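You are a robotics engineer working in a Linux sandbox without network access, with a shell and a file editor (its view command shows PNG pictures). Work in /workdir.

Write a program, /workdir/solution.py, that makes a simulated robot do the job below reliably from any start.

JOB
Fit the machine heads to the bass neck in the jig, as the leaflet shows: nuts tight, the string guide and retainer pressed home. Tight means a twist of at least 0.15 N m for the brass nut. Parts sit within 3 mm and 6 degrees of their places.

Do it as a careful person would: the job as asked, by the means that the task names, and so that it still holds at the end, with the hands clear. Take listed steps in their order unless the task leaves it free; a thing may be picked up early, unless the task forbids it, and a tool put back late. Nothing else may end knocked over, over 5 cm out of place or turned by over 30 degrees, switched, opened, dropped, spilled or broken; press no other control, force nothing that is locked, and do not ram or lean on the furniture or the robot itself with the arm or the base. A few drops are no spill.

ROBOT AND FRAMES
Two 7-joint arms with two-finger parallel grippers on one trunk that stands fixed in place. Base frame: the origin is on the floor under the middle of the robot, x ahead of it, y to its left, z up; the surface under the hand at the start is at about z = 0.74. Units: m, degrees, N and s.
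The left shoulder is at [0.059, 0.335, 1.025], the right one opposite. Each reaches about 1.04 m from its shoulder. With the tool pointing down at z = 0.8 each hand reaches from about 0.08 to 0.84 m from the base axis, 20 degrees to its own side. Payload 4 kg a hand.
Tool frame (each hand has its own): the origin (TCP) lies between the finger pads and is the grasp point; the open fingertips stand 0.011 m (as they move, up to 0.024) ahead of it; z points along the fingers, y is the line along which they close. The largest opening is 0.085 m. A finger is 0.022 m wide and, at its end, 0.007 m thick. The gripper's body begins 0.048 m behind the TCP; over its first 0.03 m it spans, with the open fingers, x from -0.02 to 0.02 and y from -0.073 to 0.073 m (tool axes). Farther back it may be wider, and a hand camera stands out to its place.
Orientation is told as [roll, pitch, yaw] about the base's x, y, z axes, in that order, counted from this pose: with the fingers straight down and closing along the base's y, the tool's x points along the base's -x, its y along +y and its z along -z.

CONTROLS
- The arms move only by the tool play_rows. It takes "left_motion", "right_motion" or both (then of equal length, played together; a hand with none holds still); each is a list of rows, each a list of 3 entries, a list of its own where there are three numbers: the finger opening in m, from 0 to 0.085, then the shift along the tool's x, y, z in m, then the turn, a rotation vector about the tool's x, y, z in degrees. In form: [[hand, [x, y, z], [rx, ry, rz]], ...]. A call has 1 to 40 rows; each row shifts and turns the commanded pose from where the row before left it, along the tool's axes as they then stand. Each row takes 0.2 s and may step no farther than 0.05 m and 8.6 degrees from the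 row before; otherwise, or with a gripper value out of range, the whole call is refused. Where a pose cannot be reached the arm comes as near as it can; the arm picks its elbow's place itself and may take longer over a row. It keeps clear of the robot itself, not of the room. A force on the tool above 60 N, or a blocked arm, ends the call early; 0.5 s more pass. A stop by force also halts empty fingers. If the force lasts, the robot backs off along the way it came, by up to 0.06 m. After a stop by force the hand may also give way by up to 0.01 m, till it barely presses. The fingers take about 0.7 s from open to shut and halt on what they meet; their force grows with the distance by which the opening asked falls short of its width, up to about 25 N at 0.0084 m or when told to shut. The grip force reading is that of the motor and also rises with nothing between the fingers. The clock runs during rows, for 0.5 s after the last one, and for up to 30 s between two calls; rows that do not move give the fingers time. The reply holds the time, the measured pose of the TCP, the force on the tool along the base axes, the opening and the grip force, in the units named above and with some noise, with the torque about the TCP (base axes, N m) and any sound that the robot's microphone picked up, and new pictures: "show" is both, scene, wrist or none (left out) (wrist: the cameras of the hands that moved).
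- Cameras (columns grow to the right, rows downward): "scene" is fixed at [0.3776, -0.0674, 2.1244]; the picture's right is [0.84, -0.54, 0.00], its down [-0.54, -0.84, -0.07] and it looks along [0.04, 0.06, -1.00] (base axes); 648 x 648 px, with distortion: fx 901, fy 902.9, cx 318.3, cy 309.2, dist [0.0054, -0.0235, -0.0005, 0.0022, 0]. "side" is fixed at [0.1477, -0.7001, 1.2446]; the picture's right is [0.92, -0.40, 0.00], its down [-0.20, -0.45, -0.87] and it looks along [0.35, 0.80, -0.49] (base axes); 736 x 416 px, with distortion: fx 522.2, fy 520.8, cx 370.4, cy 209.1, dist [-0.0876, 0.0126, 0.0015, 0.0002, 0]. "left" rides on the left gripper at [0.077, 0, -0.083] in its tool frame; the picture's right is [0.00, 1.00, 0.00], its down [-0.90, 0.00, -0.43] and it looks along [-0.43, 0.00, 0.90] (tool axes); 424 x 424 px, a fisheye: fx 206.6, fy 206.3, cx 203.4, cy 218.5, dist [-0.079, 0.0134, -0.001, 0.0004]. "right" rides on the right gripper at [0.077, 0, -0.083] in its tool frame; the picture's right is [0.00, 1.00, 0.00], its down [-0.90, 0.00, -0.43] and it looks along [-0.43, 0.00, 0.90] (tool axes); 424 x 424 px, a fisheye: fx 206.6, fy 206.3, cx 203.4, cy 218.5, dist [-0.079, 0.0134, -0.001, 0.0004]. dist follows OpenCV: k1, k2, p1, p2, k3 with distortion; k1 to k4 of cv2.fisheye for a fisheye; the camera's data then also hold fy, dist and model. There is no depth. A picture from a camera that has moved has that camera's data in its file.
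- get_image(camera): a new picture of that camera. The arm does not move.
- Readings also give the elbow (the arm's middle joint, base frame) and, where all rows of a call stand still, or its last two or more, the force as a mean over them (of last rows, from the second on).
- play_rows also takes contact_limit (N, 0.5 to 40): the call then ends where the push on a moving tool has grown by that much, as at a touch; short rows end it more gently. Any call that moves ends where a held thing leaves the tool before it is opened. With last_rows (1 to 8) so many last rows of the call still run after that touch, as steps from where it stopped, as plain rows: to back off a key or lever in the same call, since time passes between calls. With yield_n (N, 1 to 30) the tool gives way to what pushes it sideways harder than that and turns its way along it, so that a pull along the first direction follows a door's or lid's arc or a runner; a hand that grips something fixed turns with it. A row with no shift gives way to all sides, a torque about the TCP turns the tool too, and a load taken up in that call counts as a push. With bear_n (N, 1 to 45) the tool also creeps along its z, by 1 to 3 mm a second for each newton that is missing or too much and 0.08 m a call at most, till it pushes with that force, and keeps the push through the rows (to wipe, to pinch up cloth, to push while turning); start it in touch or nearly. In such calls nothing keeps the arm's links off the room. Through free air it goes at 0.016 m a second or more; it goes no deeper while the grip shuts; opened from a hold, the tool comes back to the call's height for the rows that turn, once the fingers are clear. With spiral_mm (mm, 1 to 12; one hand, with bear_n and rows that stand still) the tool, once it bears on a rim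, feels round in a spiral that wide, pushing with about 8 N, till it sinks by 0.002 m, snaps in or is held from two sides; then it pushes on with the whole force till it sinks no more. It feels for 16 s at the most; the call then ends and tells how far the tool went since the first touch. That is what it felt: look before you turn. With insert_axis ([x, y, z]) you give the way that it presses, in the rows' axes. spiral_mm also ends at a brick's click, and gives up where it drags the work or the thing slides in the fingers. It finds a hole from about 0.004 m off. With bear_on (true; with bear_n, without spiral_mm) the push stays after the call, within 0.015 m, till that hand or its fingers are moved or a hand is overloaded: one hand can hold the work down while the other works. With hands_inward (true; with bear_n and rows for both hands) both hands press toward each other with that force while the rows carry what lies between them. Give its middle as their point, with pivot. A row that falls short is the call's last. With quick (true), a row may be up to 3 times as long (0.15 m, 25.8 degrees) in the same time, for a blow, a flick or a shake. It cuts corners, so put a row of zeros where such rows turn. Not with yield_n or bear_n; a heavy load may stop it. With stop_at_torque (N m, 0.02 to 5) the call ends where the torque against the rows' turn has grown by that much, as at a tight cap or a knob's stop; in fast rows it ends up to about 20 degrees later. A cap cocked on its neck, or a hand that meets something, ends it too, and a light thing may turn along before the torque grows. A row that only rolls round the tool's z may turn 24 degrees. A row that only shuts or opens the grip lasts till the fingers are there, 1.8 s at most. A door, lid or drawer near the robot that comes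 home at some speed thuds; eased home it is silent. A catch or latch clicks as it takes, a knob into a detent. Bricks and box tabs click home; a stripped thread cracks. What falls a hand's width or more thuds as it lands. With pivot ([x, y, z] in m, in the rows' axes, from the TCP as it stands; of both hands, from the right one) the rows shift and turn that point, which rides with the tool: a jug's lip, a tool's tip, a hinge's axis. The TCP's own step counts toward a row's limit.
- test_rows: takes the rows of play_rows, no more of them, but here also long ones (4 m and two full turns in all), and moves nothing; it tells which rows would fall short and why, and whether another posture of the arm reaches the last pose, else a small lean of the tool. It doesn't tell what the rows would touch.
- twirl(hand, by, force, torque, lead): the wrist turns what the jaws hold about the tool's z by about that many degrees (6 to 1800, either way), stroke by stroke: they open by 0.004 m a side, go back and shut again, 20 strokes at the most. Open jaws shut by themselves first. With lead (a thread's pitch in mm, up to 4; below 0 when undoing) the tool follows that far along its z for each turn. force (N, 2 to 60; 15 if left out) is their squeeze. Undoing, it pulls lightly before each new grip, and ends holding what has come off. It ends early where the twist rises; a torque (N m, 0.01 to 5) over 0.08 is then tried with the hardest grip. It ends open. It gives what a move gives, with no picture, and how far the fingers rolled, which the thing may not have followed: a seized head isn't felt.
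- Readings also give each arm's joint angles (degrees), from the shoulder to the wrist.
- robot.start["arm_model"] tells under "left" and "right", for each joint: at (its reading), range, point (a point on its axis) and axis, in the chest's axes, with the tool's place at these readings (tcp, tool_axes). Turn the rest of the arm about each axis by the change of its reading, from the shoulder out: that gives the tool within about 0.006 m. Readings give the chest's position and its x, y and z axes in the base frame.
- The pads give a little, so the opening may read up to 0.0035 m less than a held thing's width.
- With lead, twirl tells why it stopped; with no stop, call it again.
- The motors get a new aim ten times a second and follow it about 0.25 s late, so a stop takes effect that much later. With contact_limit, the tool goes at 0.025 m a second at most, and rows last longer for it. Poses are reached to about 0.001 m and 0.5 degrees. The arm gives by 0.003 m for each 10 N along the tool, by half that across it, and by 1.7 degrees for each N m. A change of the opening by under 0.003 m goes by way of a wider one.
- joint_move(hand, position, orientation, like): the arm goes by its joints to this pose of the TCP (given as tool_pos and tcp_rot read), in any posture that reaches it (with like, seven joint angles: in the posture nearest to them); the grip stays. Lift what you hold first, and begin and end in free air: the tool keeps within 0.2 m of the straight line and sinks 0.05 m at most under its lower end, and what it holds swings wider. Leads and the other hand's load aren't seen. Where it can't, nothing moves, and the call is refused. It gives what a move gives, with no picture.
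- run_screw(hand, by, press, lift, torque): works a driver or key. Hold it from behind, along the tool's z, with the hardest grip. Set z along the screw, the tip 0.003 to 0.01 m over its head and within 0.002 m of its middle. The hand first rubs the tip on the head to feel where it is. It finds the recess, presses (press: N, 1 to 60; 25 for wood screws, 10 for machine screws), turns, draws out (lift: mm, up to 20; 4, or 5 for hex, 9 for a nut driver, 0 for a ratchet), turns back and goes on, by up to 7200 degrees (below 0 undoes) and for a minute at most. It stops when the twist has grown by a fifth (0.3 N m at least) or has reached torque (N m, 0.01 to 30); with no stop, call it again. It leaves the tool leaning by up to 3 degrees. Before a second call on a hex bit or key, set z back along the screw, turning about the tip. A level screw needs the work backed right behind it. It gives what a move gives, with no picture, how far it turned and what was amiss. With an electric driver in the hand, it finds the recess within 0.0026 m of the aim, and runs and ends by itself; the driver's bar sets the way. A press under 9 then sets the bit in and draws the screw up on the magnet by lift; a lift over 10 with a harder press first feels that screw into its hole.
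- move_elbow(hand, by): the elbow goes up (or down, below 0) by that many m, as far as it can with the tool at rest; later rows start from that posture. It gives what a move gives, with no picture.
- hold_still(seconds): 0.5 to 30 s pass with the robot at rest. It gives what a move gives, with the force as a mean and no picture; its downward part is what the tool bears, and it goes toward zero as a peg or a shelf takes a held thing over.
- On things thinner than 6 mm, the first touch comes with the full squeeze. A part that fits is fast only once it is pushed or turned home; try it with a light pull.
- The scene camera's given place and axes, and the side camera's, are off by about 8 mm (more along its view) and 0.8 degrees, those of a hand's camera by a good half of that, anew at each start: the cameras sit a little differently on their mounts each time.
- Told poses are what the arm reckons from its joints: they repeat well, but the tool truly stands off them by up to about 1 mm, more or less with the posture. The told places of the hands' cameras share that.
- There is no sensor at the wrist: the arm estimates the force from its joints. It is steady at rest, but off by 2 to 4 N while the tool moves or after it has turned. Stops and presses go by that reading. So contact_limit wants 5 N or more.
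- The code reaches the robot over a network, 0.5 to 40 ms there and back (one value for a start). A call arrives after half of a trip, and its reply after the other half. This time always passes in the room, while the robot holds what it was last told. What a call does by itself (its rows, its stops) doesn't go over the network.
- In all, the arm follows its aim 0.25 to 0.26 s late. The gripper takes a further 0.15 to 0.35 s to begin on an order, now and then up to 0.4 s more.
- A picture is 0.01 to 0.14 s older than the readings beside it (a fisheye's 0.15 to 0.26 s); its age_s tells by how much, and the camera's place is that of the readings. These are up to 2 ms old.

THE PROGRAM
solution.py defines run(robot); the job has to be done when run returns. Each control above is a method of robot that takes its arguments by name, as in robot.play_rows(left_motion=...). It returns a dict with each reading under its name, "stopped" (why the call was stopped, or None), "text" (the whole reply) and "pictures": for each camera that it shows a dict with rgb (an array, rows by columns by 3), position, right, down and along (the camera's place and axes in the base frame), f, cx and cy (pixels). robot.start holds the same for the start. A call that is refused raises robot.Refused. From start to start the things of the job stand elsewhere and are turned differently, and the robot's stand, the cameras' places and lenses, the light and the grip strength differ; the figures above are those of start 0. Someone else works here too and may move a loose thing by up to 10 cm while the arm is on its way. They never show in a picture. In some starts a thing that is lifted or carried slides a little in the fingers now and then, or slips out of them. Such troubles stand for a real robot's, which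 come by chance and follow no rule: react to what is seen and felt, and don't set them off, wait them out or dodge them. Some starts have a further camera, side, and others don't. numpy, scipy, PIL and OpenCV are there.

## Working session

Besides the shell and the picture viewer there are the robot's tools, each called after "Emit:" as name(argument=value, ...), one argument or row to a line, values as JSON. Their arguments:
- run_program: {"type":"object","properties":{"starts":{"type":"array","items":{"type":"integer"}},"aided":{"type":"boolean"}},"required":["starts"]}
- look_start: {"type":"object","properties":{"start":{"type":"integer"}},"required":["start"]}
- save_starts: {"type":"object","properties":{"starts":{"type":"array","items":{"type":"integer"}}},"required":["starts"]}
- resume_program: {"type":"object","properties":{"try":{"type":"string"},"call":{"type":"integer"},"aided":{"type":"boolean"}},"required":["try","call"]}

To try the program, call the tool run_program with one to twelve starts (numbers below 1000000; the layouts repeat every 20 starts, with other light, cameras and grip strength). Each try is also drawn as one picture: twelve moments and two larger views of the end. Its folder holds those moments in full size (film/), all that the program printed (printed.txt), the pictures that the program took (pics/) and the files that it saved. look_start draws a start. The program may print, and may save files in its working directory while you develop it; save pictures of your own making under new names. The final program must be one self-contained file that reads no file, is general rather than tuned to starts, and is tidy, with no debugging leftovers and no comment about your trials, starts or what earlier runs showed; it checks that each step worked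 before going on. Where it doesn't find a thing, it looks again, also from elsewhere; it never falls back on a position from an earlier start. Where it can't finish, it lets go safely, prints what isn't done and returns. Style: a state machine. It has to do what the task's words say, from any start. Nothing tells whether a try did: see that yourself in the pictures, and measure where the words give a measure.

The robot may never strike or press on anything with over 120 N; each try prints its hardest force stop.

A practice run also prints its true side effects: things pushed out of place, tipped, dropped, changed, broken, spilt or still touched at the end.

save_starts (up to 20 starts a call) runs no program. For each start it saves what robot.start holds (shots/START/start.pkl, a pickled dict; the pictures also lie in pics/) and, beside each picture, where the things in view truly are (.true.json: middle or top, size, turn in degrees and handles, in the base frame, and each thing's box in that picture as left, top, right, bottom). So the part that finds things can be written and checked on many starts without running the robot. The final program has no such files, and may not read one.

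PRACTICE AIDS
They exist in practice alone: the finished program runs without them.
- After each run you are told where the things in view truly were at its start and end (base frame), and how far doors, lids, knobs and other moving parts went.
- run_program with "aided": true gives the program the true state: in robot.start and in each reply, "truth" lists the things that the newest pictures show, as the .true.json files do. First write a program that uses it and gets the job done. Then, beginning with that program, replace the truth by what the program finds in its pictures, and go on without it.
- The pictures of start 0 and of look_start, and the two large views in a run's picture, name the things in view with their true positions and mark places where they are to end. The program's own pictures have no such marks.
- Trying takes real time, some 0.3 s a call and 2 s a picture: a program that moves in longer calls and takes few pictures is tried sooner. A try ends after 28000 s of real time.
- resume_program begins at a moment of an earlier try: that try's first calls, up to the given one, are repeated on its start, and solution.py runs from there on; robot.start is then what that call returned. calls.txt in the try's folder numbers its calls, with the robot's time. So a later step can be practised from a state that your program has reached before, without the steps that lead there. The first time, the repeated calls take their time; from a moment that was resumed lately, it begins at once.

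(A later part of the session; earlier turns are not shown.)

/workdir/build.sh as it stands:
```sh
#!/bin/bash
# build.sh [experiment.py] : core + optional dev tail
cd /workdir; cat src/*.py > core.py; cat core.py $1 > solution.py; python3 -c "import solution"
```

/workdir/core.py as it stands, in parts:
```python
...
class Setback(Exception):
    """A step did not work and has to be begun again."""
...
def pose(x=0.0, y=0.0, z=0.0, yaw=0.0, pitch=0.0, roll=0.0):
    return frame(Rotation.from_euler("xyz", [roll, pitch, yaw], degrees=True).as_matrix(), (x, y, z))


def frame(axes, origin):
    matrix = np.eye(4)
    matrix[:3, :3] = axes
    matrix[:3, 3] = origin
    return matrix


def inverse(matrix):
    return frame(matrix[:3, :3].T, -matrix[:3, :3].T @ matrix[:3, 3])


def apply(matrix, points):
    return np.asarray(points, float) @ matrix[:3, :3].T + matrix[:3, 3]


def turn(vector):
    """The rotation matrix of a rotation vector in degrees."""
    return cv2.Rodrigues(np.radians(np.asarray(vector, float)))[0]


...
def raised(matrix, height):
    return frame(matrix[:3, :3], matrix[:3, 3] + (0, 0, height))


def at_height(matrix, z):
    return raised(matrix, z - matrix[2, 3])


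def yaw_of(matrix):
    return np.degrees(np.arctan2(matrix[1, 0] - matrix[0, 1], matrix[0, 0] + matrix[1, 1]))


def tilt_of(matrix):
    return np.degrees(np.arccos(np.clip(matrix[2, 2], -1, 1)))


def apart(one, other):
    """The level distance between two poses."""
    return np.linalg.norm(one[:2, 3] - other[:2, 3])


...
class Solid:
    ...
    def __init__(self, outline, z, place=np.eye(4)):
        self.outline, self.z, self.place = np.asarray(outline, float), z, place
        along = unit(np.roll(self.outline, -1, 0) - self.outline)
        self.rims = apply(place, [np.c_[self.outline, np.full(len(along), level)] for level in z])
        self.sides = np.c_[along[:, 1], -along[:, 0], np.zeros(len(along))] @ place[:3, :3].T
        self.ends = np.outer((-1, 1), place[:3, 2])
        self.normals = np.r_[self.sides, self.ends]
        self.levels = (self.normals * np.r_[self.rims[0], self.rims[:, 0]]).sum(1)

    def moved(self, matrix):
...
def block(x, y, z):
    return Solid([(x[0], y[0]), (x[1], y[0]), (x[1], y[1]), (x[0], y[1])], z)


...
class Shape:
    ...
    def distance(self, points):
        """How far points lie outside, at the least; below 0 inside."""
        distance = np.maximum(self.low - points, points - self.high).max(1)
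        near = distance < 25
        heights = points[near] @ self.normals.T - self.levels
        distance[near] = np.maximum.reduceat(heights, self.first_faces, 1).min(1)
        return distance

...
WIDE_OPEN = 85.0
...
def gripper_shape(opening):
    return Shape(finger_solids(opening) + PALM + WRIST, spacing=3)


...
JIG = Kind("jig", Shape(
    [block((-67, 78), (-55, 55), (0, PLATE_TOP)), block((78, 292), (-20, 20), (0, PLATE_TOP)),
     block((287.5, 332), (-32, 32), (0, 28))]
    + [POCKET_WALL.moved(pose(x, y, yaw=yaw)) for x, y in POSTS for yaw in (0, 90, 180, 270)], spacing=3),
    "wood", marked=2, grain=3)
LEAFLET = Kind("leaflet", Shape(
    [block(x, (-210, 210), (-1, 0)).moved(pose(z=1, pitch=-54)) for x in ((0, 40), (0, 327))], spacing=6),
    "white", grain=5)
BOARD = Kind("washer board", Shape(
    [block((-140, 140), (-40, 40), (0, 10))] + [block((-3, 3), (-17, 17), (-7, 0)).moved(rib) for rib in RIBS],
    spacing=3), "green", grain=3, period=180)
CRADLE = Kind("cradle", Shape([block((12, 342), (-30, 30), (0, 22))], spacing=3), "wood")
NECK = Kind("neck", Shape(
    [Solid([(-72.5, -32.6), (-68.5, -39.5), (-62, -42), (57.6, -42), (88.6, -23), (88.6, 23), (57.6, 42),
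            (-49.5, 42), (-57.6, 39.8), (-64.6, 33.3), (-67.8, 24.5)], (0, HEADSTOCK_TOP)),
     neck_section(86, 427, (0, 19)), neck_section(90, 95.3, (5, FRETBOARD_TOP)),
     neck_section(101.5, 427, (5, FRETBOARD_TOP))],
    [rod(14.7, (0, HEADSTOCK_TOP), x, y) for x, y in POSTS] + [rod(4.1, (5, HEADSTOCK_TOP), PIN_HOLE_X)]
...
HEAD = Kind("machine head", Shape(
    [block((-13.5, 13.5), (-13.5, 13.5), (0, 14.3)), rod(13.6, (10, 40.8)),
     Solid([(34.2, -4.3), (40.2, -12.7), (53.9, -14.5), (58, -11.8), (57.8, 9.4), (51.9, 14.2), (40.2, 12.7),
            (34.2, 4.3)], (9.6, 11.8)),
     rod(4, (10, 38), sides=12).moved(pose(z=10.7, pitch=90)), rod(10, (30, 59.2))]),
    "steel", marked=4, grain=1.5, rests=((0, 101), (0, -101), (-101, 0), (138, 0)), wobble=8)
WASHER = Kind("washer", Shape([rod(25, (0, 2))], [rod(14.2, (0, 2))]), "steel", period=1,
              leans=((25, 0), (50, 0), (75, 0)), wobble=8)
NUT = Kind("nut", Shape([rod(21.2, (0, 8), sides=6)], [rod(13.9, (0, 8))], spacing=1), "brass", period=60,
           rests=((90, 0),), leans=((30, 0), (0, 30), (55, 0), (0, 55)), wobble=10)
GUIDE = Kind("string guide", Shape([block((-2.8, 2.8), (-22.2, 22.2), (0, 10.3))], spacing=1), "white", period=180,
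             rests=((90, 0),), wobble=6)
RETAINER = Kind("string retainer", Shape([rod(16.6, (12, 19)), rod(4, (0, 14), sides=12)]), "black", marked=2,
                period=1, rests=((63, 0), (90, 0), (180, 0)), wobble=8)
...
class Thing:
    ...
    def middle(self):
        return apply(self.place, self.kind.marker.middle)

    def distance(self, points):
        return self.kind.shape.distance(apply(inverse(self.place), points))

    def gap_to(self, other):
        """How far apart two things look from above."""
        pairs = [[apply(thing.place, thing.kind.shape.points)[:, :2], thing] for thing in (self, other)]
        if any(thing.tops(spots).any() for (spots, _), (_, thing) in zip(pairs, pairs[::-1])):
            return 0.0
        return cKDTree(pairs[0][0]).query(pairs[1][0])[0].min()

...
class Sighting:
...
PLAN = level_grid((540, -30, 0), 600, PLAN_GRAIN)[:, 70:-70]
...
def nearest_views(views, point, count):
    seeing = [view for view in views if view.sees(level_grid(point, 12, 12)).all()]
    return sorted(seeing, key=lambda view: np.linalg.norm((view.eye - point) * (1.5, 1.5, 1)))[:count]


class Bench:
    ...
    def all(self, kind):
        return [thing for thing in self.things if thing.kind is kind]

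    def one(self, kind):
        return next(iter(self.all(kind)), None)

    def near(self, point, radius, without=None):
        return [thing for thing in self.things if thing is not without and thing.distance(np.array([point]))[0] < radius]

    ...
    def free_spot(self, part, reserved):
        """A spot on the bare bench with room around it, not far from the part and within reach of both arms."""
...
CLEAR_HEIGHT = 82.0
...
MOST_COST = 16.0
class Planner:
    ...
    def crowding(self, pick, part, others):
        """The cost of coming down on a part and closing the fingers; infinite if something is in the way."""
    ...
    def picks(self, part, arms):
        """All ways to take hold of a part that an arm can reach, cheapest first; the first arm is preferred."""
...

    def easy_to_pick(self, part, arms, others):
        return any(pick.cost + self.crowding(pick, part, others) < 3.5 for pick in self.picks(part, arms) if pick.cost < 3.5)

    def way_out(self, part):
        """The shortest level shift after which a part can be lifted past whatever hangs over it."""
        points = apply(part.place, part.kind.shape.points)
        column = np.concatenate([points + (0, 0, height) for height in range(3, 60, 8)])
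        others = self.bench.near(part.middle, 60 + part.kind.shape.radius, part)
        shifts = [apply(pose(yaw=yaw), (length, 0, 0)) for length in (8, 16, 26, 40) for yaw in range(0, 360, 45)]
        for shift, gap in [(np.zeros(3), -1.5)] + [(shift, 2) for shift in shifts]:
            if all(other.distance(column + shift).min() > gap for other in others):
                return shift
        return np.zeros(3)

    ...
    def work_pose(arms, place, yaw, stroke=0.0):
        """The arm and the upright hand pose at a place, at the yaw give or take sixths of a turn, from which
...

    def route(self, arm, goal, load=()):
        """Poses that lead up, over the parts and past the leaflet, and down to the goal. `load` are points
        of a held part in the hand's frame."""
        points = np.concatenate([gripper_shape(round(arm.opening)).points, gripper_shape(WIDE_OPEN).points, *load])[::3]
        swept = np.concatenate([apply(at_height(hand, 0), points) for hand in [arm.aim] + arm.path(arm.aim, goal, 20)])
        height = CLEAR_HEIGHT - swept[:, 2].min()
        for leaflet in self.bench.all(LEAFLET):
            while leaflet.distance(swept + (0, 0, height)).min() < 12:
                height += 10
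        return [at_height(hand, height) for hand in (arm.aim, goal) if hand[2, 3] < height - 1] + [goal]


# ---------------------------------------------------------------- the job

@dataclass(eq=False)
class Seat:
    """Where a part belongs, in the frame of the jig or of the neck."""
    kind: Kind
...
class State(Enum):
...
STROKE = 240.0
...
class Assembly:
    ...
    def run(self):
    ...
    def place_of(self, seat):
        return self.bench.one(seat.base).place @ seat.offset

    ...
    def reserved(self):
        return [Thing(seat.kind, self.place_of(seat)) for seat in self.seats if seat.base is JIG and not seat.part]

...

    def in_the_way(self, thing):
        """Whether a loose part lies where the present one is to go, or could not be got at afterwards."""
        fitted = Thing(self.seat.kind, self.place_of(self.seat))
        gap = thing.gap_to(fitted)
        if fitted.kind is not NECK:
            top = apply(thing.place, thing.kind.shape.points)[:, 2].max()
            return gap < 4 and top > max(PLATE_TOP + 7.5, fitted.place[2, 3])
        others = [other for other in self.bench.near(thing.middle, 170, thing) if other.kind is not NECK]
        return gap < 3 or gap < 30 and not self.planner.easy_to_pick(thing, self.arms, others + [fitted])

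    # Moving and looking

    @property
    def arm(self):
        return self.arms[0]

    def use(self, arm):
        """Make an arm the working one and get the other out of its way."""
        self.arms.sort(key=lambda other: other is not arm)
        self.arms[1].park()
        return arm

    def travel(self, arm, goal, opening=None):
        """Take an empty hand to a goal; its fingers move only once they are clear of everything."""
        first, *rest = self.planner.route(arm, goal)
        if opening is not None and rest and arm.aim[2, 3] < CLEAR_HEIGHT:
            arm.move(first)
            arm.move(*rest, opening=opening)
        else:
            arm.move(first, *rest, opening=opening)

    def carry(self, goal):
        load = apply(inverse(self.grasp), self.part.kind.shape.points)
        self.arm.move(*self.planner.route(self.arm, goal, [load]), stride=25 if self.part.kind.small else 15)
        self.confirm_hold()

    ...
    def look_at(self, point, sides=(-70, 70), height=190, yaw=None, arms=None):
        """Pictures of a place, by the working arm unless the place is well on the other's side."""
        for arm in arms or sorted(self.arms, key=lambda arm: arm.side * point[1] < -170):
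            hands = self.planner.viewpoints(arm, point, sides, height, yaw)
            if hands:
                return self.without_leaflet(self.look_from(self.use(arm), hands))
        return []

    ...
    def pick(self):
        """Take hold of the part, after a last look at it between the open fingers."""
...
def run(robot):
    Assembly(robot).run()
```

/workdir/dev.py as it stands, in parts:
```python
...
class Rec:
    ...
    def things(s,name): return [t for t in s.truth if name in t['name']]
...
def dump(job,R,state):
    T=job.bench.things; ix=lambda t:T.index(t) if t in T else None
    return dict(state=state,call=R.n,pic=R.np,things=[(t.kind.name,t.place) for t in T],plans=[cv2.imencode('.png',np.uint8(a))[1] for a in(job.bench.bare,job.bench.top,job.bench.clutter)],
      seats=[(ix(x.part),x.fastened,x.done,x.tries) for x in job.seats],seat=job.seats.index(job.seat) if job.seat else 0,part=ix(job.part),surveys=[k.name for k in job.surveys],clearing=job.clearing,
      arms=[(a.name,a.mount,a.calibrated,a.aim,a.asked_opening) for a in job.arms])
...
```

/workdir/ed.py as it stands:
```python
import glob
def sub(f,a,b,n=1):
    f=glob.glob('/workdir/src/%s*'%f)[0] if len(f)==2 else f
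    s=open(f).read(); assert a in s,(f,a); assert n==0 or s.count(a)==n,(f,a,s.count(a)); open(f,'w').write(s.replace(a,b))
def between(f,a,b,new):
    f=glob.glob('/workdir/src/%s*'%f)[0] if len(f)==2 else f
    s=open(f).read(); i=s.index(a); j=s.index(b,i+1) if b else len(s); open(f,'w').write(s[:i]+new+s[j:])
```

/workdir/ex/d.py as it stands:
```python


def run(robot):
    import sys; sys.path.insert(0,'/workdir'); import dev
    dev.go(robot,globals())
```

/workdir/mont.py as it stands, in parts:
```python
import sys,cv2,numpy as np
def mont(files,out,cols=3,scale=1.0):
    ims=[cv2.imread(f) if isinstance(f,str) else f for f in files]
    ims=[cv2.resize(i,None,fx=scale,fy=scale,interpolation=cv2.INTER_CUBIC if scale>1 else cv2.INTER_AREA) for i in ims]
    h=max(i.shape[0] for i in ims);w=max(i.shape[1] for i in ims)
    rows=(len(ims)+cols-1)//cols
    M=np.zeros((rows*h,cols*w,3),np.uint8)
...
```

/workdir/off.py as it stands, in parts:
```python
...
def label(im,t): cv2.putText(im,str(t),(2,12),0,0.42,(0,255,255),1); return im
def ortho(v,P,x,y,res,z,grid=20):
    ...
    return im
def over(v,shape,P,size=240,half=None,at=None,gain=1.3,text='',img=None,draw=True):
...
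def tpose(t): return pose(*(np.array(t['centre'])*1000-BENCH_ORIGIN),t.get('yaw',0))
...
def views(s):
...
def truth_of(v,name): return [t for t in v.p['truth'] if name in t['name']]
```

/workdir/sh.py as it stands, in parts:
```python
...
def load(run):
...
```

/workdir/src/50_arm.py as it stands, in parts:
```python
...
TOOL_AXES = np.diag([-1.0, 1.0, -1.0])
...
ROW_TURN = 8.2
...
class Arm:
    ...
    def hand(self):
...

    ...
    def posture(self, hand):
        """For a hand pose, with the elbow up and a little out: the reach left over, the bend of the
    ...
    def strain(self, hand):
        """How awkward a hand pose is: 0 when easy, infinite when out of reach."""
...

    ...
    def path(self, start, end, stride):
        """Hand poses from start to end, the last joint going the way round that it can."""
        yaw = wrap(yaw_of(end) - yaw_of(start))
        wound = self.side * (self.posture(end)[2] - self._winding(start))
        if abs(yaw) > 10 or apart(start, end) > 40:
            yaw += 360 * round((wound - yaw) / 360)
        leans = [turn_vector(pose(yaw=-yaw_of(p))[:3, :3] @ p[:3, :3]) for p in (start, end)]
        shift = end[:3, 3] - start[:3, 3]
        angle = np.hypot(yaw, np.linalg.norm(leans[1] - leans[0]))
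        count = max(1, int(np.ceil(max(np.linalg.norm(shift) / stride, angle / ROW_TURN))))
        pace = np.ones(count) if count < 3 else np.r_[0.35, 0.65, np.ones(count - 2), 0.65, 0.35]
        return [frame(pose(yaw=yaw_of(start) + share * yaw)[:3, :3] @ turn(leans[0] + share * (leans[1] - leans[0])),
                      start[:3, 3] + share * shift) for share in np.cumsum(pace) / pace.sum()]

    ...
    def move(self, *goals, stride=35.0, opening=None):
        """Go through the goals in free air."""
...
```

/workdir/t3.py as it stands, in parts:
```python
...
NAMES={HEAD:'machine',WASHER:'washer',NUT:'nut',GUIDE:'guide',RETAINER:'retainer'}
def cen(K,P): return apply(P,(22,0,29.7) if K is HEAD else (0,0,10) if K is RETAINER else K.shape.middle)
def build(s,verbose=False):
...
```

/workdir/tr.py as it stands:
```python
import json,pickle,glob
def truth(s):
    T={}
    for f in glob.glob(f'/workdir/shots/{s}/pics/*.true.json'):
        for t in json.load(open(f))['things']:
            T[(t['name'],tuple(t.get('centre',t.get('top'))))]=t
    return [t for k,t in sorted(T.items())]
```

```bash
cd /workdir && cat > smoke.py <<'E'
"""Kinematic mock with the vision stubbed out: exercises planner and state machine on the true layouts."""
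from off import *
import sys,core
from tr import truth
class Mock:
    class Refused(Exception): pass
    def __init__(s,k):
        s.start=pickle.load(open(f'/workdir/shots/{k}/start.pkl','rb')); s.r=dict(s.start); s.r['stopped']=None; s.n=s.np=0; s.bad=set()
    def play_rows(s,**k):
        s.n+=1
        for h in('left','right'):
            if h+'_motion' not in k: continue
            A=[a for a in s.job.arms if a.name==h][0]
            ro,pi,ya=s.r[h+'_tcp_rot']; H=pose(*np.multiply(s.r[h+'_tool_pos'],1000),ya,pi,ro)
            for w,d,t in k[h+'_motion']:
                assert np.linalg.norm(d)<=.05 and np.linalg.norm(t)<=(24.001 if abs(t[0])+abs(t[1])<1e-6 else 8.6) and 0<=w<=.085,(w,d,t)
                H=H@frame(turn(TOOL_AXES@t),TOOL_AXES@d*1000); s.r['clock']+=.2
                if A.strain(raised(H,-740))==np.inf: s.bad.add((h[0],s.job.st)+tuple((np.array(A.posture(raised(H,-740)))//[1000,1000,1000]).astype(int))[:0]); s.worst=A.posture(raised(H,-740))
            if s.job.grasp is not None and A is s.job.arm: w=max(w,s.job.move.pick.width)
            s.r['clock']+=.5; s.r[h+'_tool_pos']=list(H[:3,3]/1000); s.r[h+'_tcp_rot']=list(Rotation.from_matrix(H[:3,:3]).as_euler('xyz',degrees=True)); s.r[h+'_grip_width']=w
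            s.r[h+'_joint angles']=[0]*6+[180-A.posture(raised(H,-740))[2]]
        return {**s.r,'pictures':{}}
    def get_image(s,camera): s.np+=1; return {**s.r,'pictures':{camera:s.start['pictures'][camera]}}
    def move_elbow(s,**k): return {**s.r,'pictures':{}}
def world(k):
    T=truth(k); jx,jy=pickle.load(open('v/jigs.pkl','rb'))[k]; out=[Thing(JIG,pose(jx,jy,0,-90))]
    W=np.array(sorted([tpose(t)[:3,3] for t in T if t['name']=='washer'],key=lambda p:p[1])); d=W[-1]-W[0]
    out+=[Thing(BOARD,pose(*W.mean(0)[:2],0,np.degrees(np.arctan2(d[1],d[0])))@pose(-39,21.5)),Thing(LEAFLET,pose(jx+168,jy-190))]
    for t in T:
        P=tpose(t); n=t['name']
        if 'machine' in n: out.append(Thing(HEAD,at_height(P@pose(yaw=-90)@pose(-22),0)))
        if 'bass' in n: N=P@pose(*-NECK.shape.middle); out+=[Thing(NECK,at_height(N,22)),Thing(CRADLE,at_height(N,0))]
        for K in(WASHER,NUT,GUIDE,RETAINER):
            if n.endswith(K.name): out.append(Thing(K,at_height(P,round(t['foot_top_z'][0]*1000-740))))
    if os.path.exists('v/world%d.pkl'%k):
        K={k.name:k for k in vars(core).values() if isinstance(k,Kind)}; out=[Thing(K[n],p) for n,p in pickle.load(open('v/world%d.pkl'%k,'rb'))]
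    return out
class Dry(Assembly):
    st=''
    def orient(s): s.bench.things=world(s.k); s.bench.top=np.uint8((abs(PLAN[...,0]-s.bench.one(JIG).place[0,3]-60)<300)&(abs(PLAN[...,1]-s.bench.one(JIG).place[1,3]+90)<400)); [setattr(a,'calibrated',True) for a in s.arms]; return State.SURVEY
    def take_stock(s,v): pass
    def refit(s,*a): return True
    def without_leaflet(s,v): return v
    def locate(s): s.st='loc'; assert s.look_at(s.part.middle); return State.PLAN
    def plan(s):
        t=time.time(); n=s.st=s.part.kind.name.split()[-1][:3]; r=super().plan(); m=s.move; t=time.time()-t
        s.out.append('%s%s%s%.0f'%(n[0] if n!='nec' else 'N','*'*s.clearing,m.pick.arm.name[0].upper(),m.cost)+('(%.0fs)'%t)*(t>5)); return r
    def search(s):
        if s.part.kind.small: s.part.place=pose(*s.part.middle[:2],0,yaw_of(s.part.place))
        return State.CHOOSE
    def sight_in_seat(s,v): assert v; return Sighting(s.place_of(s.seat),1,1)
    def tighten(s):
        arm,st=s.planner.work_pose(s.arms,raised(s.place_of(s.seat),24),17,STROKE); s.use(arm); s.out.append('t%s%.0f'%(arm.name[0].upper(),max(arm.strain(st@pose(yaw=-a)) for a in range(0,241,20)))); s.seat.fastened=True; return State.CHECK
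if __name__=='__main__':
  for k in map(int,sys.argv[1:]):
    m=Mock(k); j=m.job=Dry(m); j.k=k; j.out=[]; core.print=lambda t:j.out.append('['+t[:30]+']'); j.run(); print(k,*j.out,'%ds %dc %dp'%(m.r['clock'],m.n,m.np),m.bad or '',np.round(m.worst) if m.bad else '')
E
cat > t7.py <<'E'
from t3 import *
for s in map(int,sys.argv[1:]):
    print(s,end=''); B,V=build(s,True); print('\n    close',end='')
    for tag in dict.fromkeys(v.tag for v in V if len(v.tag.split())==3):
        vs=[v for v in V if v.tag==tag]; K=[k for k in NAMES if tag.split()[0] in k.name][0]; xy=np.array(tag.split()[1:],float)
        t=min(truth_of(vs[-1],NAMES[K]),key=lambda t:np.linalg.norm(tpose(t)[:2,3]-xy)); th=min(B.all(K),key=lambda x:apart(x.place,tpose(t)))
        if apart(th.place,tpose(t))>40: th=Thing(K,at_height(tpose(t)@pose(yaw=-90)@pose(-22*(K is HEAD)),0)); B.things.append(th)
        f=B.locate(K,vs,th.middle,14,th); e=cen(K,f.place)-tpose(t)[:3,3]; th.place=f.place
        print(' %s %.2f'%(tag[0],f.score)+('' if np.linalg.norm(e)<1.5 and abs(tilt_of(f.place)-t['tilt'])<4 else '(e%s t%.0f/%d)'%(e.round().astype(int),tilt_of(f.place),t['tilt'])),end='')
    print(); pickle.dump([(t.kind.name,t.place) for t in B.things],open('v/world%d.pkl'%(s%20),'wb'))
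E
cat > two.sh <<'E'
(python3 $1 ${2:-104 105 107 110 111} > /tmp/a.txt 2>&1 &  python3 $1 ${3:-113 115 117 118 119} > /tmp/b.txt 2>&1; wait); cat /tmp/a.txt /tmp/b.txt
E
sh two.sh t7.py | sed 's/ [0-9]*s / /g'
```

```text
104  mach 0.37 0.35 0.33 0.33  wash 0.74 0.72 0.66 0.63 0.18(e551 t56/0)  nut 0.60 0.50 0.42 0.28  guid 0.46  reta 0.32 0.16(e957 t63/0) 8s
    close r 0.44 n 0.64 n 0.46 n 0.52 w 0.73 n 0.58 h 0.39 h 0.32 h 0.29(e[-1 -1  0] t0/0) h 0.29 g 0.55
105  mach 0.36 0.35 0.35 0.27  wash 0.58 0.42 0.42 0.40 0.31(e497 t50/0)  nut 0.55 0.46 0.44 0.41  guid 0.47  reta 0.26 7s
    close r 0.38 n 0.59 n 0.67 n 0.52 w 0.72 n 0.63 h 0.35 h 0.35 h 0.37 h 0.33 g 0.61
107  mach 0.34 0.33 0.33 0.31  wash 0.64 0.57 0.56 0.54 0.19(e537 t55/0)  nut 0.49(e3 t0/0) 0.38 0.34(e3 t57/34) 0.28  guid 0.37  reta 0.18 0.16(e780 t63/0) 8s
    close r 0.37 n 0.43 n 0.48 n 0.37(e[-2  0  1] t59/34) w 0.77 n 0.36(e[ 0  0 -2] t56/54) h 0.36 h 0.39 h 0.36 h 0.30 g 0.60
110  mach 0.35 0.32 0.32 0.28  wash 0.68 0.66 0.63 0.61 0.27(e538 t50/0)  nut 0.47 0.37 0.35(e2 t33/30) 0.31  guid 0.49  reta 0.35 0.17(e905 t63/0) 8s
    close r 0.52 n 0.66 n 0.61 n 0.45 n 0.61 w 0.76 h 0.33 h 0.33 h 0.31 h 0.13(e[-2 -2  0] t0/0) g 0.16(e[15 11  0] t0/0)
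111  mach 0.37 0.37 0.33  wash 0.66 0.65 0.62 0.59 0.22(e241 t84/0)  nut 0.64 0.44 0.39 0.32  guid 0.65  reta 0.36 9s
    close r 0.44 n 0.60 n 0.47 n 0.61 n 0.59 w 0.69 h 0.36 h 0.34 h 0.40 h 0.37 g 0.64
113  mach 0.33 0.32 0.27 0.26  wash 0.59 0.49 0.39 0.37 0.23(e497 t50/0)  nut 0.58(e3 t0/0) 0.54 0.41 0.19  guid 0.30  reta 0.23 7s
    close r 0.36 n 0.51 n 0.51 w 0.43(e[ 2 -1  0] t0/0) n 0.56 n 0.62 h 0.38 h 0.32 h 0.33 h 0.33 g 0.59
115  mach 0.41 0.35 0.33 0.33  wash 0.74 0.74 0.70 0.58 0.24(e557 t50/0)  nut 0.59 0.51 0.44 0.43  guid 0.25  reta 0.35 0.17(e847 t63/0) 7s
    close r 0.40 n 0.61 n 0.57 w 0.73 n 0.59 n 0.58 h 0.38 h 0.38 h 0.35 h 0.32 g 0.53
117  mach 0.37 0.32 0.32 0.27  wash 0.62 0.61 0.58 0.55 0.17(e523 t48/0)  nut 0.45 0.41 0.40 0.30  guid 0.35  reta 0.40 7s
    close r 0.46 n 0.64 n 0.55 n 0.50(e[ 2 -1  0] t0/0) w 0.76 n 0.44 h 0.34 h 0.28 h 0.37 h 0.25 g 0.65
118  mach 0.31 0.30 0.29 0.27  wash 0.63 0.60 0.57 0.54 0.19(e332 t76/0)  nut 0.40(e1 t59/53) 0.31 0.19(e8 t26/0) 0.17(e6 t30/0)  guid 0.40  reta 0.28 0.17(e700 t90/0) 8s
    close r 0.46 n 0.59(e[0 2 0] t0/0) n 0.56 n 0.43 n 0.57(e[1 2 0] t0/0) h 0.33 w 0.78(e[0 2 0] t0/0) h 0.34 h 0.32 h 0.33 g 0.68
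119  mach 0.41 0.40 0.35 0.29  wash 0.61 0.56 0.54 0.52 0.32(e496 t50/0)  nut 0.53 0.47 0.40 0.40  guid 0.48  reta 0.38 0.15(e589 t63/0) 9s
    close r 0.54 n 0.59 n 0.43 n 0.53 w 0.79 n 0.52 h 0.36 h 0.33 h 0.44 h 0.32 g 0.63
```

```bash
cd /workdir && time python3 smoke.py 0 2>&1 | tail -12
```

```text
0 hL1 [pick: the machine head is not ] hL1 [pick: the machine head is not ] hL1 [pick: the machine head is not ] hL2 [pick: the machine head is not ] hL2 [pick: the machine head is not ] hL2 [pick: the machine head is not ] hL2 [pick: the machine head is not ] hL2 [pick: the machine head is not ] hL2 [pick: the machine head is not ] hL2 [pick: the machine head is not ] hL2 [pick: the machine head is not ] hL3 [pick: the machine head is not ] hL3 [pick: the machine head is not ] hL3 [pick: the machine head is not ] hL3 [pick: the machine head is not ] hL1 [pick: the machine head is not ] hL1 [pick: the machine head is not ] [Not done: machine head, machin] 352s 188c 66p  
real	0m8.427s
user	0m8.364s
sys	0m0.048s
```

```bash
cd /workdir && sed -i 's/w=max(w,s.job.move.pick.width)/w=max(w,s.job.move.pick.width\/1000)/' smoke.py && time sh two.sh smoke.py "0 1 2 3 4 5 6 7 8 9" "10 11 12 13 14 15 16 17 18 19" | cut -c1-330
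```

```text
0 hL1 hL1 hL1 hL1 n*L5 n*R3 NR0 wR1 wR1 wR0 wR1 nL1 tR0 nL1 tL0 nL1 tR0 nR1 tR0 gR0 rR0 [All parts are fitted.] 664s 314c 139p  
1 hL1 hL1 hL1 hL3 n*R2 NR0 wR0 wR0 wR0 wR0 nL2 tR0 nR1 tR0 nR1 tR0 nR6 tR0 gL1 rR1 [All parts are fitted.] 650s 301c 136p {('l', 'hea'), ('r', '')} [  3.  97. 168.]
2 hL1 hL1 hR3 hL2 n*L2 n*L6 NR0 wR1 wR1 wR0 wR1 nL1 tR0 nL1 tR0 nR1 tR0 nR1 tR0 gL0 rL0 [All parts are fitted.] 706s 319c 139p {('l', 'hea')} [470.  27.  69.]
3 hL1 hL1 hL1 hL1 n*R1 r*R0 NR0 wR0 wR1 wR0 wR1 nR1 tR0 nR1 tR0 [plan: there is no room to take] [plan: there is no room to take] [plan: there is no room to take] [plan: there is no room to take] [plan: there is no room to take] [plan: there is no room to take] [plan: there is no room to take] [plan: there is no room to take] [p
4 hL1 hL1 hL1 hL1 [plan: there is no room to take] [plan: there is no room to take] [plan: there is no room to take] [plan: there is no room to take] [plan: there is no room to take] [plan: there is no room to take] [plan: there is no room to take] [plan: there is no room to take] [plan: there is no room to take] [plan: there is
5 hL1 hL1 hL1 hL1 [plan: there is no room to take] [plan: there is no room to take] [plan: there is no room to take] [plan: there is no room to take] [plan: there is no room to take] [plan: there is no room to take] [plan: there is no room to take] [plan: there is no room to take] [plan: there is no room to take] [plan: there is
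6 hL3 hL1 hL1 hL1 n*R2 n*R1 r*R1 n*R3 NR0 wR0 wR0 wR0 wR0 nR1 tR0 nL1 tL0 nR1 tR0 nR1 tR0 gL3 rL0 [All parts are fitted.] 710s 335c 145p  
7 n*L8 hL1 hL1 hL1 hL1 n*R6 n*R5 n*R8 NR2 wR0 wR0 wR0 wR0 nR1 tR0 nL1 tR0 nL1 tL0 nL1 tL0 gL0 rR3 [All parts are fitted.] 711s 336c 145p  
8 hL1 hL1 hL1 hL1 n*L2 [plan: there is no room to take] [plan: there is no room to take] [plan: there is no room to take] [plan: there is no room to take] [plan: there is no room to take] [plan: there is no room to take] [plan: there is no room to take] [plan: there is no room to take] [plan: there is no room to take] [plan: the
9 hL1 hL1 hL1 hL1 r*R0 NR0 wR0 wR0 wR0 wR0 nR1 tR0 nR1 tR0 nR1 tR0 nR1 tR0 gR3 rR0 [All parts are fitted.] 608s 296c 136p  
10 hL1 hL1 hL1 hL2 n*R4 NR0 wR0 wR1 wR0 wR1 nR1 tR0 nR1 tR0 nR1 tR0 nR1 tR0 gR0 rR0 [All parts are fitted.] 631s 298c 136p {('l', 'hea')} [  9. 111. 193.]
11 hL1 hL1 hL2 hL1 n*L2 NR0 wR0 wR0 wR0 wR0 nR1 tR0 nL1 tL0 nR1 tR0 nR1 tR0 gL1 rR0 [All parts are fitted.] 640s 302c 136p  
12 hL1 hL1 hL1 hL1 n*R1 NR0 wR1 wR2 wR1 wR1 nR3 tR0 nL1 tL0 nL1 tR0 nR1 tR0 gR0 rR0 [All parts are fitted.] 620s 299c 136p {('r', '')} [168.  80. 338.]
13 hL1 hL1 [plan: there is no room to take] [plan: there is no room to take] [plan: there is no room to take] [plan: there is no room to take] [plan: there is no room to take] [plan: there is no room to take] [plan: there is no room to take] [plan: there is no room to take] [plan: there is no room to take] [plan: there is no roo
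14 hL1 hL1 hL1 hL1 n*R1 NR0 wR0 wR1 wR0 wR1 nR1 tR0 nR1 tR0 nR1 tR0 nR1 tR0 gL0 rL1 [All parts are fitted.] 617s 297c 136p  
15 hL1 hL1 hR3 hL1 n*L7 NR0 wR0 wR1 wR0 wR1 nR1 tR0 nL1 tR0 nL1 tL0 nR2 tR0 gL2 rR0 [All parts are fitted.] 678s 307c 136p {('l', 'gui')} [  2. 113. 236.]
16 hL2 hL1 N*R1 hL1 hL1 n*R2 NR1 wR1 wR1 wL1 wL1 nL4 tR0 nL1 tR0 nR1 tR0 [plan: there is no room to take] [plan: there is no room to take] [plan: there is no room to take] [plan: there is no room to take] [plan: there is no room to take] [plan: there is no room to take] [plan: there is no room to take] [plan: there is no room to
17 hL2 hL1 hL1 hL3 n*R7 n*R2 NR0 wR3 wR3 wR1 wR3 nL2 tL0 nL1 tL0 nR1 tR0 nR4 tL0 gL0 rL1 [All parts are fitted.] 666s 311c 139p  
18 hR4 hR2 hR1 hL1 n*R9 n*R1 NR0 wR0 wR0 wR0 wR0 nR1 tR0 nR1 tR0 nR1 tR0 nR1 tR0 gL2 rR0 [All parts are fitted.] 680s 313c 139p {('r', '')} [190.  83. 342.]
19 hL3 hL1 N*R1 hL1 hL1 n*L1 [plan: there is no room to take] [plan: there is no room to take] [plan: there is no room to take] [plan: there is no room to take] [plan: there is no room to take] [plan: there is no room to take] [plan: there is no room to take] [plan: there is no room to take] [plan: there is no room to take] [pla
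real	6m34.233s
user	11m58.000s
sys	0m0.207s
```

```bash
cd /workdir && cat > t6.py <<'E'
from smoke import *
ims=[]
for s in (110,111):
  V,J=views(s); W=world(s%20); L=[t for t in W if t.kind is LEAFLET][0]
  for K in (HEAD,GUIDE)[:2 if s==110 else 1]:
    t=min([t for t in W if t.kind is K],key=lambda t:L.distance(t.middle[None])[0]); print(six(t.place),six(L.place))
    vs=[v for v in V if K.name.split()[-1] in v.tag and np.linalg.norm(np.array(v.tag.split()[1:],float)-t.middle[:2])<40] if s==110 else nearest_views([v for v in V if v.tag=='survey'],t.middle,1)
    ims+=[over(v,LEAFLET.shape,L.place,260,70,apply(inverse(L.place),t.middle),text=v.tag) for v in vs]
mont(ims,'v/a.png',5,1)
E
python3 t6.py
```

```text
[550.38 135.09  -0.    -0.     0.   114.2 ] [600.66 -19.33  -0.41   0.    -0.     1.84]
[543.51  41.35   0.     0.    -0.    82.82] [600.66 -19.33  -0.41   0.    -0.     1.84]
[ 578.21  191.41   -0.     -0.      0.   -179.35] [707.07 -79.94  -0.41   0.    -0.    -0.6 ]
```

View /workdir/v/a.png

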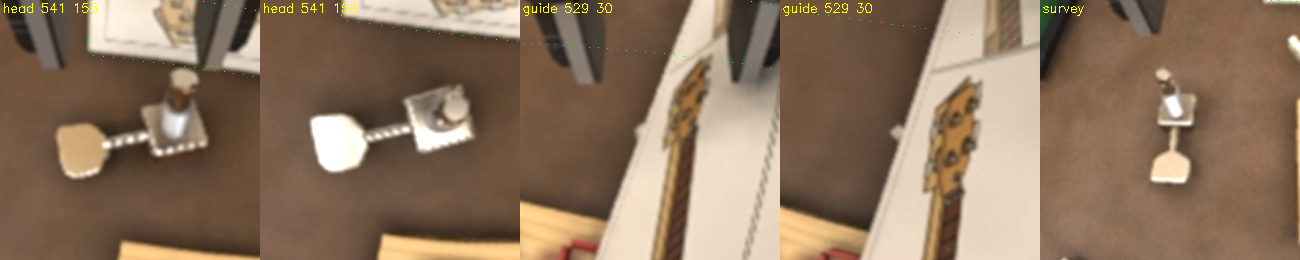

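```bash
cd /workdir && cat > t6.py <<'E'
from smoke import *
def draw(things,c,half=70,size=260,text=''):
    im=np.zeros((size,size,3),np.uint8); k=size/2/half
    col={JIG:(60,120,160),NECK:(0,200,255),CRADLE:(90,90,90),NUT:(0,255,0),HEAD:(255,255,255),BOARD:(0,120,0)}
    for t in things:
        for p in apply(t.place,t.kind.shape.points): 
            u=(int(size/2-k*(p[1]-c[1])),int(size/2-k*(p[0]-c[0])))
            if 0<=min(u) and max(u)<size: im[u[1],u[0]]=col.get(t.kind,(255,0,255))
    return label(cv2.dilate(im,np.ones((2,2))),text)
class Stop(Exception): pass
class D(Dry):
    def plan(s):
        try: return super().plan()
        except Setback: raise Stop
    def survey(s): s.surveys.append(s.seat.kind); return State.CHOOSE
if __name__=='__main__':
  ims=[]
  for k in map(int,sys.argv[1:]):
    m=Mock(k); j=m.job=D(m); j.k=k; j.out=[]
    try: j.run()
    except Stop:
        p=j.part; print(k,p.kind.name,six(p.place),j.clearing,j.bench.free_spot(p,j.reserved())); ims.append(draw(j.bench.things,p.middle,size=190,text=k))
  mont(ims,'v/a.png',7,1)
E
python3 t6.py 3 4 5 8 13 16 19
```

```text
3 nut [ 736. -291.    0.    0.    0.   66.] True [630. 171.]
4 nut [375.15  37.72   5.86  -8.87  40.39 166.49] True [387. 165.]
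5 nut [535.81 125.61  11.99  -0.    -0.     6.86] True [588. 240.]
8 nut [448. -67.   0.   0.   0. -17.] True [498. 222.]
13 nut [513.6  101.2   12.    -0.    -0.    25.89] True [444.   6.]
16 nut [ 620. -267.    0.    0.    0. -152.] True [276. 105.]
19 nut [ 469.41 -129.89    0.01    0.     -0.   -176.69] True [294. 144.]
```

View /workdir/v/a.png

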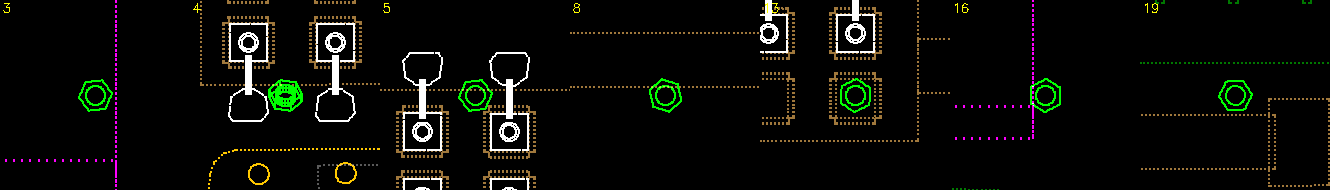

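```bash
cd /workdir && cat > /tmp/e.py <<'E'
from ed import *
sub('15','''        self.normals = np.r_[self.sides, self.ends]
        self.levels = (self.normals * np.r_[self.rims[0], self.rims[:, 0]]).sum(1)
''','''        self.normals = np.unique(np.r_[self.sides, self.ends, [(0, 0, 1)]], axis=0)
        self.levels = (self.rims @ self.normals.T).max((0, 1))
''')
between('70','    def in_the_way','    # Moving and looking','''    def in_the_way(self, thing):
        """Whether a loose part lies where the present one is to go, or would be hard to get at afterwards."""
        fitted = Thing(self.seat.kind, self.place_of(self.seat))
        gap = thing.gap_to(fitted)
        if not thing.kind.small:
            return gap < 4
        if gap > 25 or self.seat.base is NECK and thing.middle[2] < fitted.place[2, 3]:
            return False
        others = [other for other in self.bench.near(thing.middle, 170, thing) if other.kind is not NECK]
        before, after = (self.planner.pick_cost(thing, self.arms, around) for around in (others, others + [fitted]))
        return gap < 2 or after > before + (5 if thing.kind is RETAINER else 1)

''')
between('60','    def easy_to_pick','    def way_out','''    def pick_cost(self, part, arms, others):
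        least = MOST_COST
        for pick in self.picks(part, arms):
            if pick.cost < least:
                least = min(least, pick.cost + self.crowding(pick, part, others))
        return least

''')
sub('smoke.py','pose(jx+168,jy-190)','pose(jx+168,jy-{3:90,16:90}.get(k,190))')
sub('smoke.py',"        t=time.time(); n=s.st","        s.seat.tries+=s.setbacks_in_a_row*9+3*any('no room' in o for o in s.out); t=time.time(); n=s.st")
E
python3 - < /tmp/e.py; ./build.sh ex/d.py; time sh two.sh smoke.py "3 4 5 7 9" "13 16 19 6" | cut -c1-250
```

```text
3 hL1 hL1 hL1 hL1 n*R1 r*R0 NR0 wR0 wR1 wR0 wR1 nR1 tR0 nR1 tR0 nR1 tR0 nR1 tR0 gL0 rL0 [All parts are fitted.] 646s 309c 139p  
4 hL0 hL0 n*L9 hL0 hL0 n*R10 r*R1 NR0 wR0 wR0 wR0 wR0 nR1 tR0 nL1 tR0 nL1 tL0 nL1 tL0 gL1 rL0 [All parts are fitted.] 672s 323c 142p  
5 n*L2 hL1 hL0 hL0 hL0 n*R1 n*L2 n*R1 NR0 wR1 wR1 wR0 wR1 nR1 tR0 nL1 tL0 nL1 tR0 nR1 tR0 gL0 rR4 [All parts are fitted.] 714s 338c 145p  
7 n*L4 n*L8 hL0 hL0 hL0 hL0 n*R5 n*R8 NR2 wR0 wR0 wR0 wR0 nR1 tR0 nL1 tR0 nL2 tL0 nL1 tL0 gL1 rR3 [All parts are fitted.] 715s 336c 145p  
9 hL1 hL1 hL0 g*L0 hL0 r*R0 NR0 wR0 wR0 wR0 wR0 nR1 tR0 nR1 tR0 nR1 tR0 nR1 tR0 gR1 rR0 [All parts are fitted.] 635s 308c 139p  
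13 hL0 hL0 n*L4 hL0 hL0 NR0 wR1 wR3 wR0 wR1 nR3 tR0 nL1 tL0 nL1 tR0 nR1 tR0 gL6 rL1 [All parts are fitted.] 627s 299c 136p {('l', 'gui')} [ -5. 105. 122.]
16 hL2 hL1 N*R1 hL0 hL0 n*L2 n*R4 NR0 wR1 wR1 wL1 wL1 nL1 tR0 nR2 tR0 nR1 tR0 nR2 tR0 gL10 rL4 [All parts are fitted.] 732s 331c 142p {('l', 'hea')} [471.  27.  83.]
19 hL3 hL1 N*R1 hL0 hL1 n*L1 [plan: there is no room to take] [plan: there is no room to take] [plan: there is no room to take] [plan: there is no room to take] [plan: there is no room to take] [Not done: neck, washer, washer] 301s 141c 70p  
6 hL3 hL0 hL0 hL0 n*R2 n*R1 r*R1 n*R3 NR0 wR0 wR0 wR0 wR0 nR1 tR0 nL1 tL0 nR1 tR0 nR1 tR0 gL3 rL0 [All parts are fitted.] 710s 335c 145p  
real	3m48.096s
user	7m0.431s
sys	0m0.170s
```

```bash
cd /workdir && cat > t8.py <<'E'
from t6 import *
ims=[]
for s,K,xy in ((119,NUT,(469,-130)),(104,RETAINER,(0,0))):
    V,J=views(s); W=world(s%20); t=min([t for t in W if t.kind is K],key=lambda t:np.linalg.norm(t.middle[:2]-xy))
    vs=[v for v in V if K.name.split()[-1] in v.tag and np.linalg.norm(np.array(v.tag.split()[1:],float)-t.middle[:2])<30]
    ims+=[over(v,JIG.shape,J,260,55,apply(inverse(J),t.middle),text=v.tag) for v in vs]
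    print(apply(inverse(J),t.middle))
for k in range(20):
    W=world(k); print(k,[apply(inverse(W[0].place),t.middle).round().astype(int).tolist() for t in W if t.kind is RETAINER],end=' ')
mont(ims,'v/a.png',5,1)
E
python3 t8.py
```

```text
[262.91  34.35   4.01]
[429.92   3.73   9.5 ]
0 [[183, -64, 10]] 1 [[98, 62, 10]] 2 [[94, 125, 10]] 3 [[403, -6, 10]] 4 [[430, 4, 9]] 5 [[304, -43, 9]] 6 [[369, -23, 9]] 7 [[368, -39, 9]] 8 [[239, -54, 10]] 9 [[401, -26, 10]] 10 [[420, -53, 9]] 11 [[346, -57, 10]] 12 [[179, -69, 9]] 13 [[294, -52, 9]] 14 [[148, -53, 10]] 15 [[361, -54, 10]] 16 [[288, -42, 10]] 17 [[233, -59, 9]] 18 [[283, -66, 9]] 19 [[184, 36, 10]] 
```

View /workdir/v/a.png

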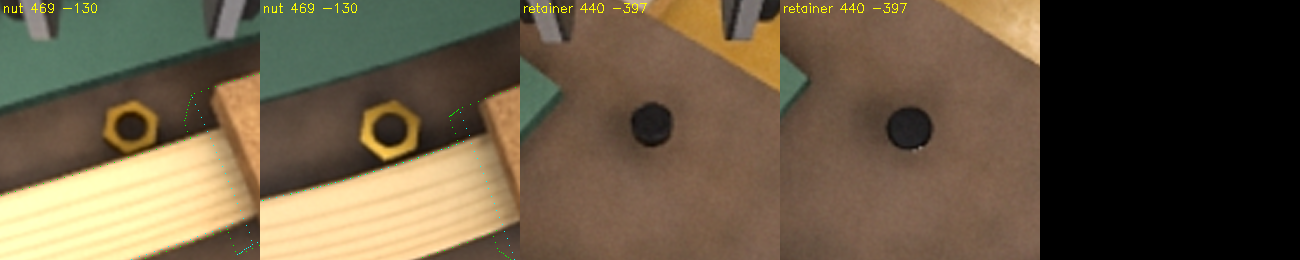

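```bash
cd /workdir && cat > t8.py <<'E'
from t6 import *
ims=[]
for s in (104,105,113,117,119):
    V,J=views(s); v=nearest_views(V,apply(J,(320,0,28)),1)[0]
    ims.append(ortho(v,J,(270,380),(-50,50),0.45,28))
mont(ims,'v/a.png',5,1)
E
python3 t8.py
```

```text
(no output)
```

View /workdir/v/a.png

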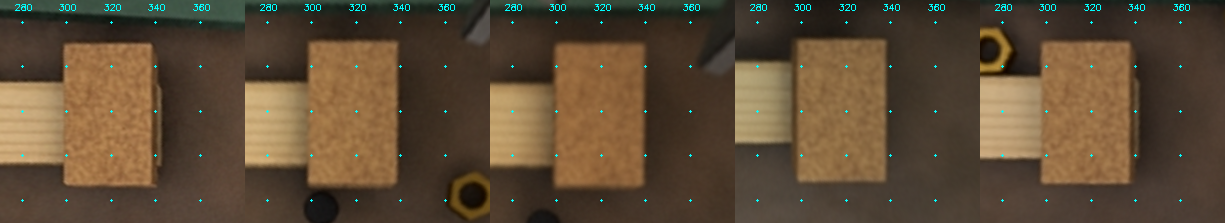

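```bash
cd /workdir && cat > /tmp/e.py <<'E'
from ed import *
sub('25','block((78, 292), (-20, 20)','block((78, 300), (-20, 20)')
sub('25','block((287.5, 332), (-32, 32), (0, 28))','block((298, 338), (-32, 32), (0, 28))')
between('60','    def route(',None,'''    def route(self, arm, goal, load=()):
        """Poses that lead up, over the parts and round the leaflet, and down to the goal. `load` are points
        of a held part in the hand's frame."""
        points = np.concatenate([gripper_shape(round(arm.opening)).points, gripper_shape(WIDE_OPEN).points, *load])[::3]
        straight = [arm.aim] + arm.path(arm.aim, goal, 20)
        height = CLEAR_HEIGHT - min(apply(at_height(hand, 0), points)[:, 2].min() for hand in straight)
        detours = product(range(0, 301, 30), (0, 50, 100, 160), (len(straight) // 2, 0, -1))
        for lift, pull, where in sorted(detours, key=lambda detour: 3 * detour[0] + detour[1]):
            corners = [arm.aim] + [pose(-pull) @ straight[where]] * (pull > 0) + [goal]
            corners = [at_height(hand, max(hand[2, 3], height + lift)) for hand in corners]
            swept = np.concatenate([apply(hand, points) for leg in zip(corners, corners[1:]) for hand in arm.path(*leg, 20)])
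            if all(leaflet.distance(swept).min() > 12 for leaflet in self.bench.all(LEAFLET)):
                return corners + [goal]
        raise Setback("there is no way past the leaflet")


''')
sub('50','count = max(1, int(np.ceil(max(np.linalg.norm(shift) / stride, angle / ROW_TURN))))','count = int(max(np.linalg.norm(shift) / stride, angle / ROW_TURN)) + 1')
between('70','    def travel(','    def carry(','''    def travel(self, arm, goal, opening):
        """Take an empty hand to a goal; its fingers move only once they are clear of everything."""
        first, *rest = self.planner.route(arm, goal)
        if first[2, 3] > arm.aim[2, 3] + 10:
            arm.move(first)
        arm.move(*rest, opening=opening)

''')
E
python3 - < /tmp/e.py; ./build.sh ex/d.py; time sh two.sh smoke.py "13 1" "19 15" | cut -c1-250
```

```text
13 hL0 hL0 n*L4 hL0 hL0 NR0 wR1 wR3 wR0 wR1 nR3 tR0 nL1 tL0 nL1 tR0 nR1 tR0 gL6 rL1 [All parts are fitted.] 653s 299c 136p  
1 hL1 hL0 hL0 hL2 n*R2 NR0 wR0 wR0 wR0 wR0 nL2 tR0 nR1 tR0 nR1 tR0 nR6 tR0 gL1 rR1 [All parts are fitted.] 676s 302c 136p {('r', ''), ('l', 'hea')} [  3.  97. 168.]
19 hL3 hL1 N*R1 hL0 hL1 n*L1 n*L6 n*R12 NR1 wR1 wR1 wR1 wR1 nL1 tR0 nL2 tR0 nR1 tR0 nR2 tR0 gR1 rR4 [All parts are fitted.] 775s 341c 145p  
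15 n*L1 hL0 hL1 hR2 hL0 n*L7 NR0 wR0 wR1 wR0 wR1 nR1 tR0 nL1 tR0 nL1 tL0 nR2 tR0 gL2 rR0 [All parts are fitted.] 725s 319c 139p  
real	1m14.429s
user	1m50.697s
sys	0m0.117s
```

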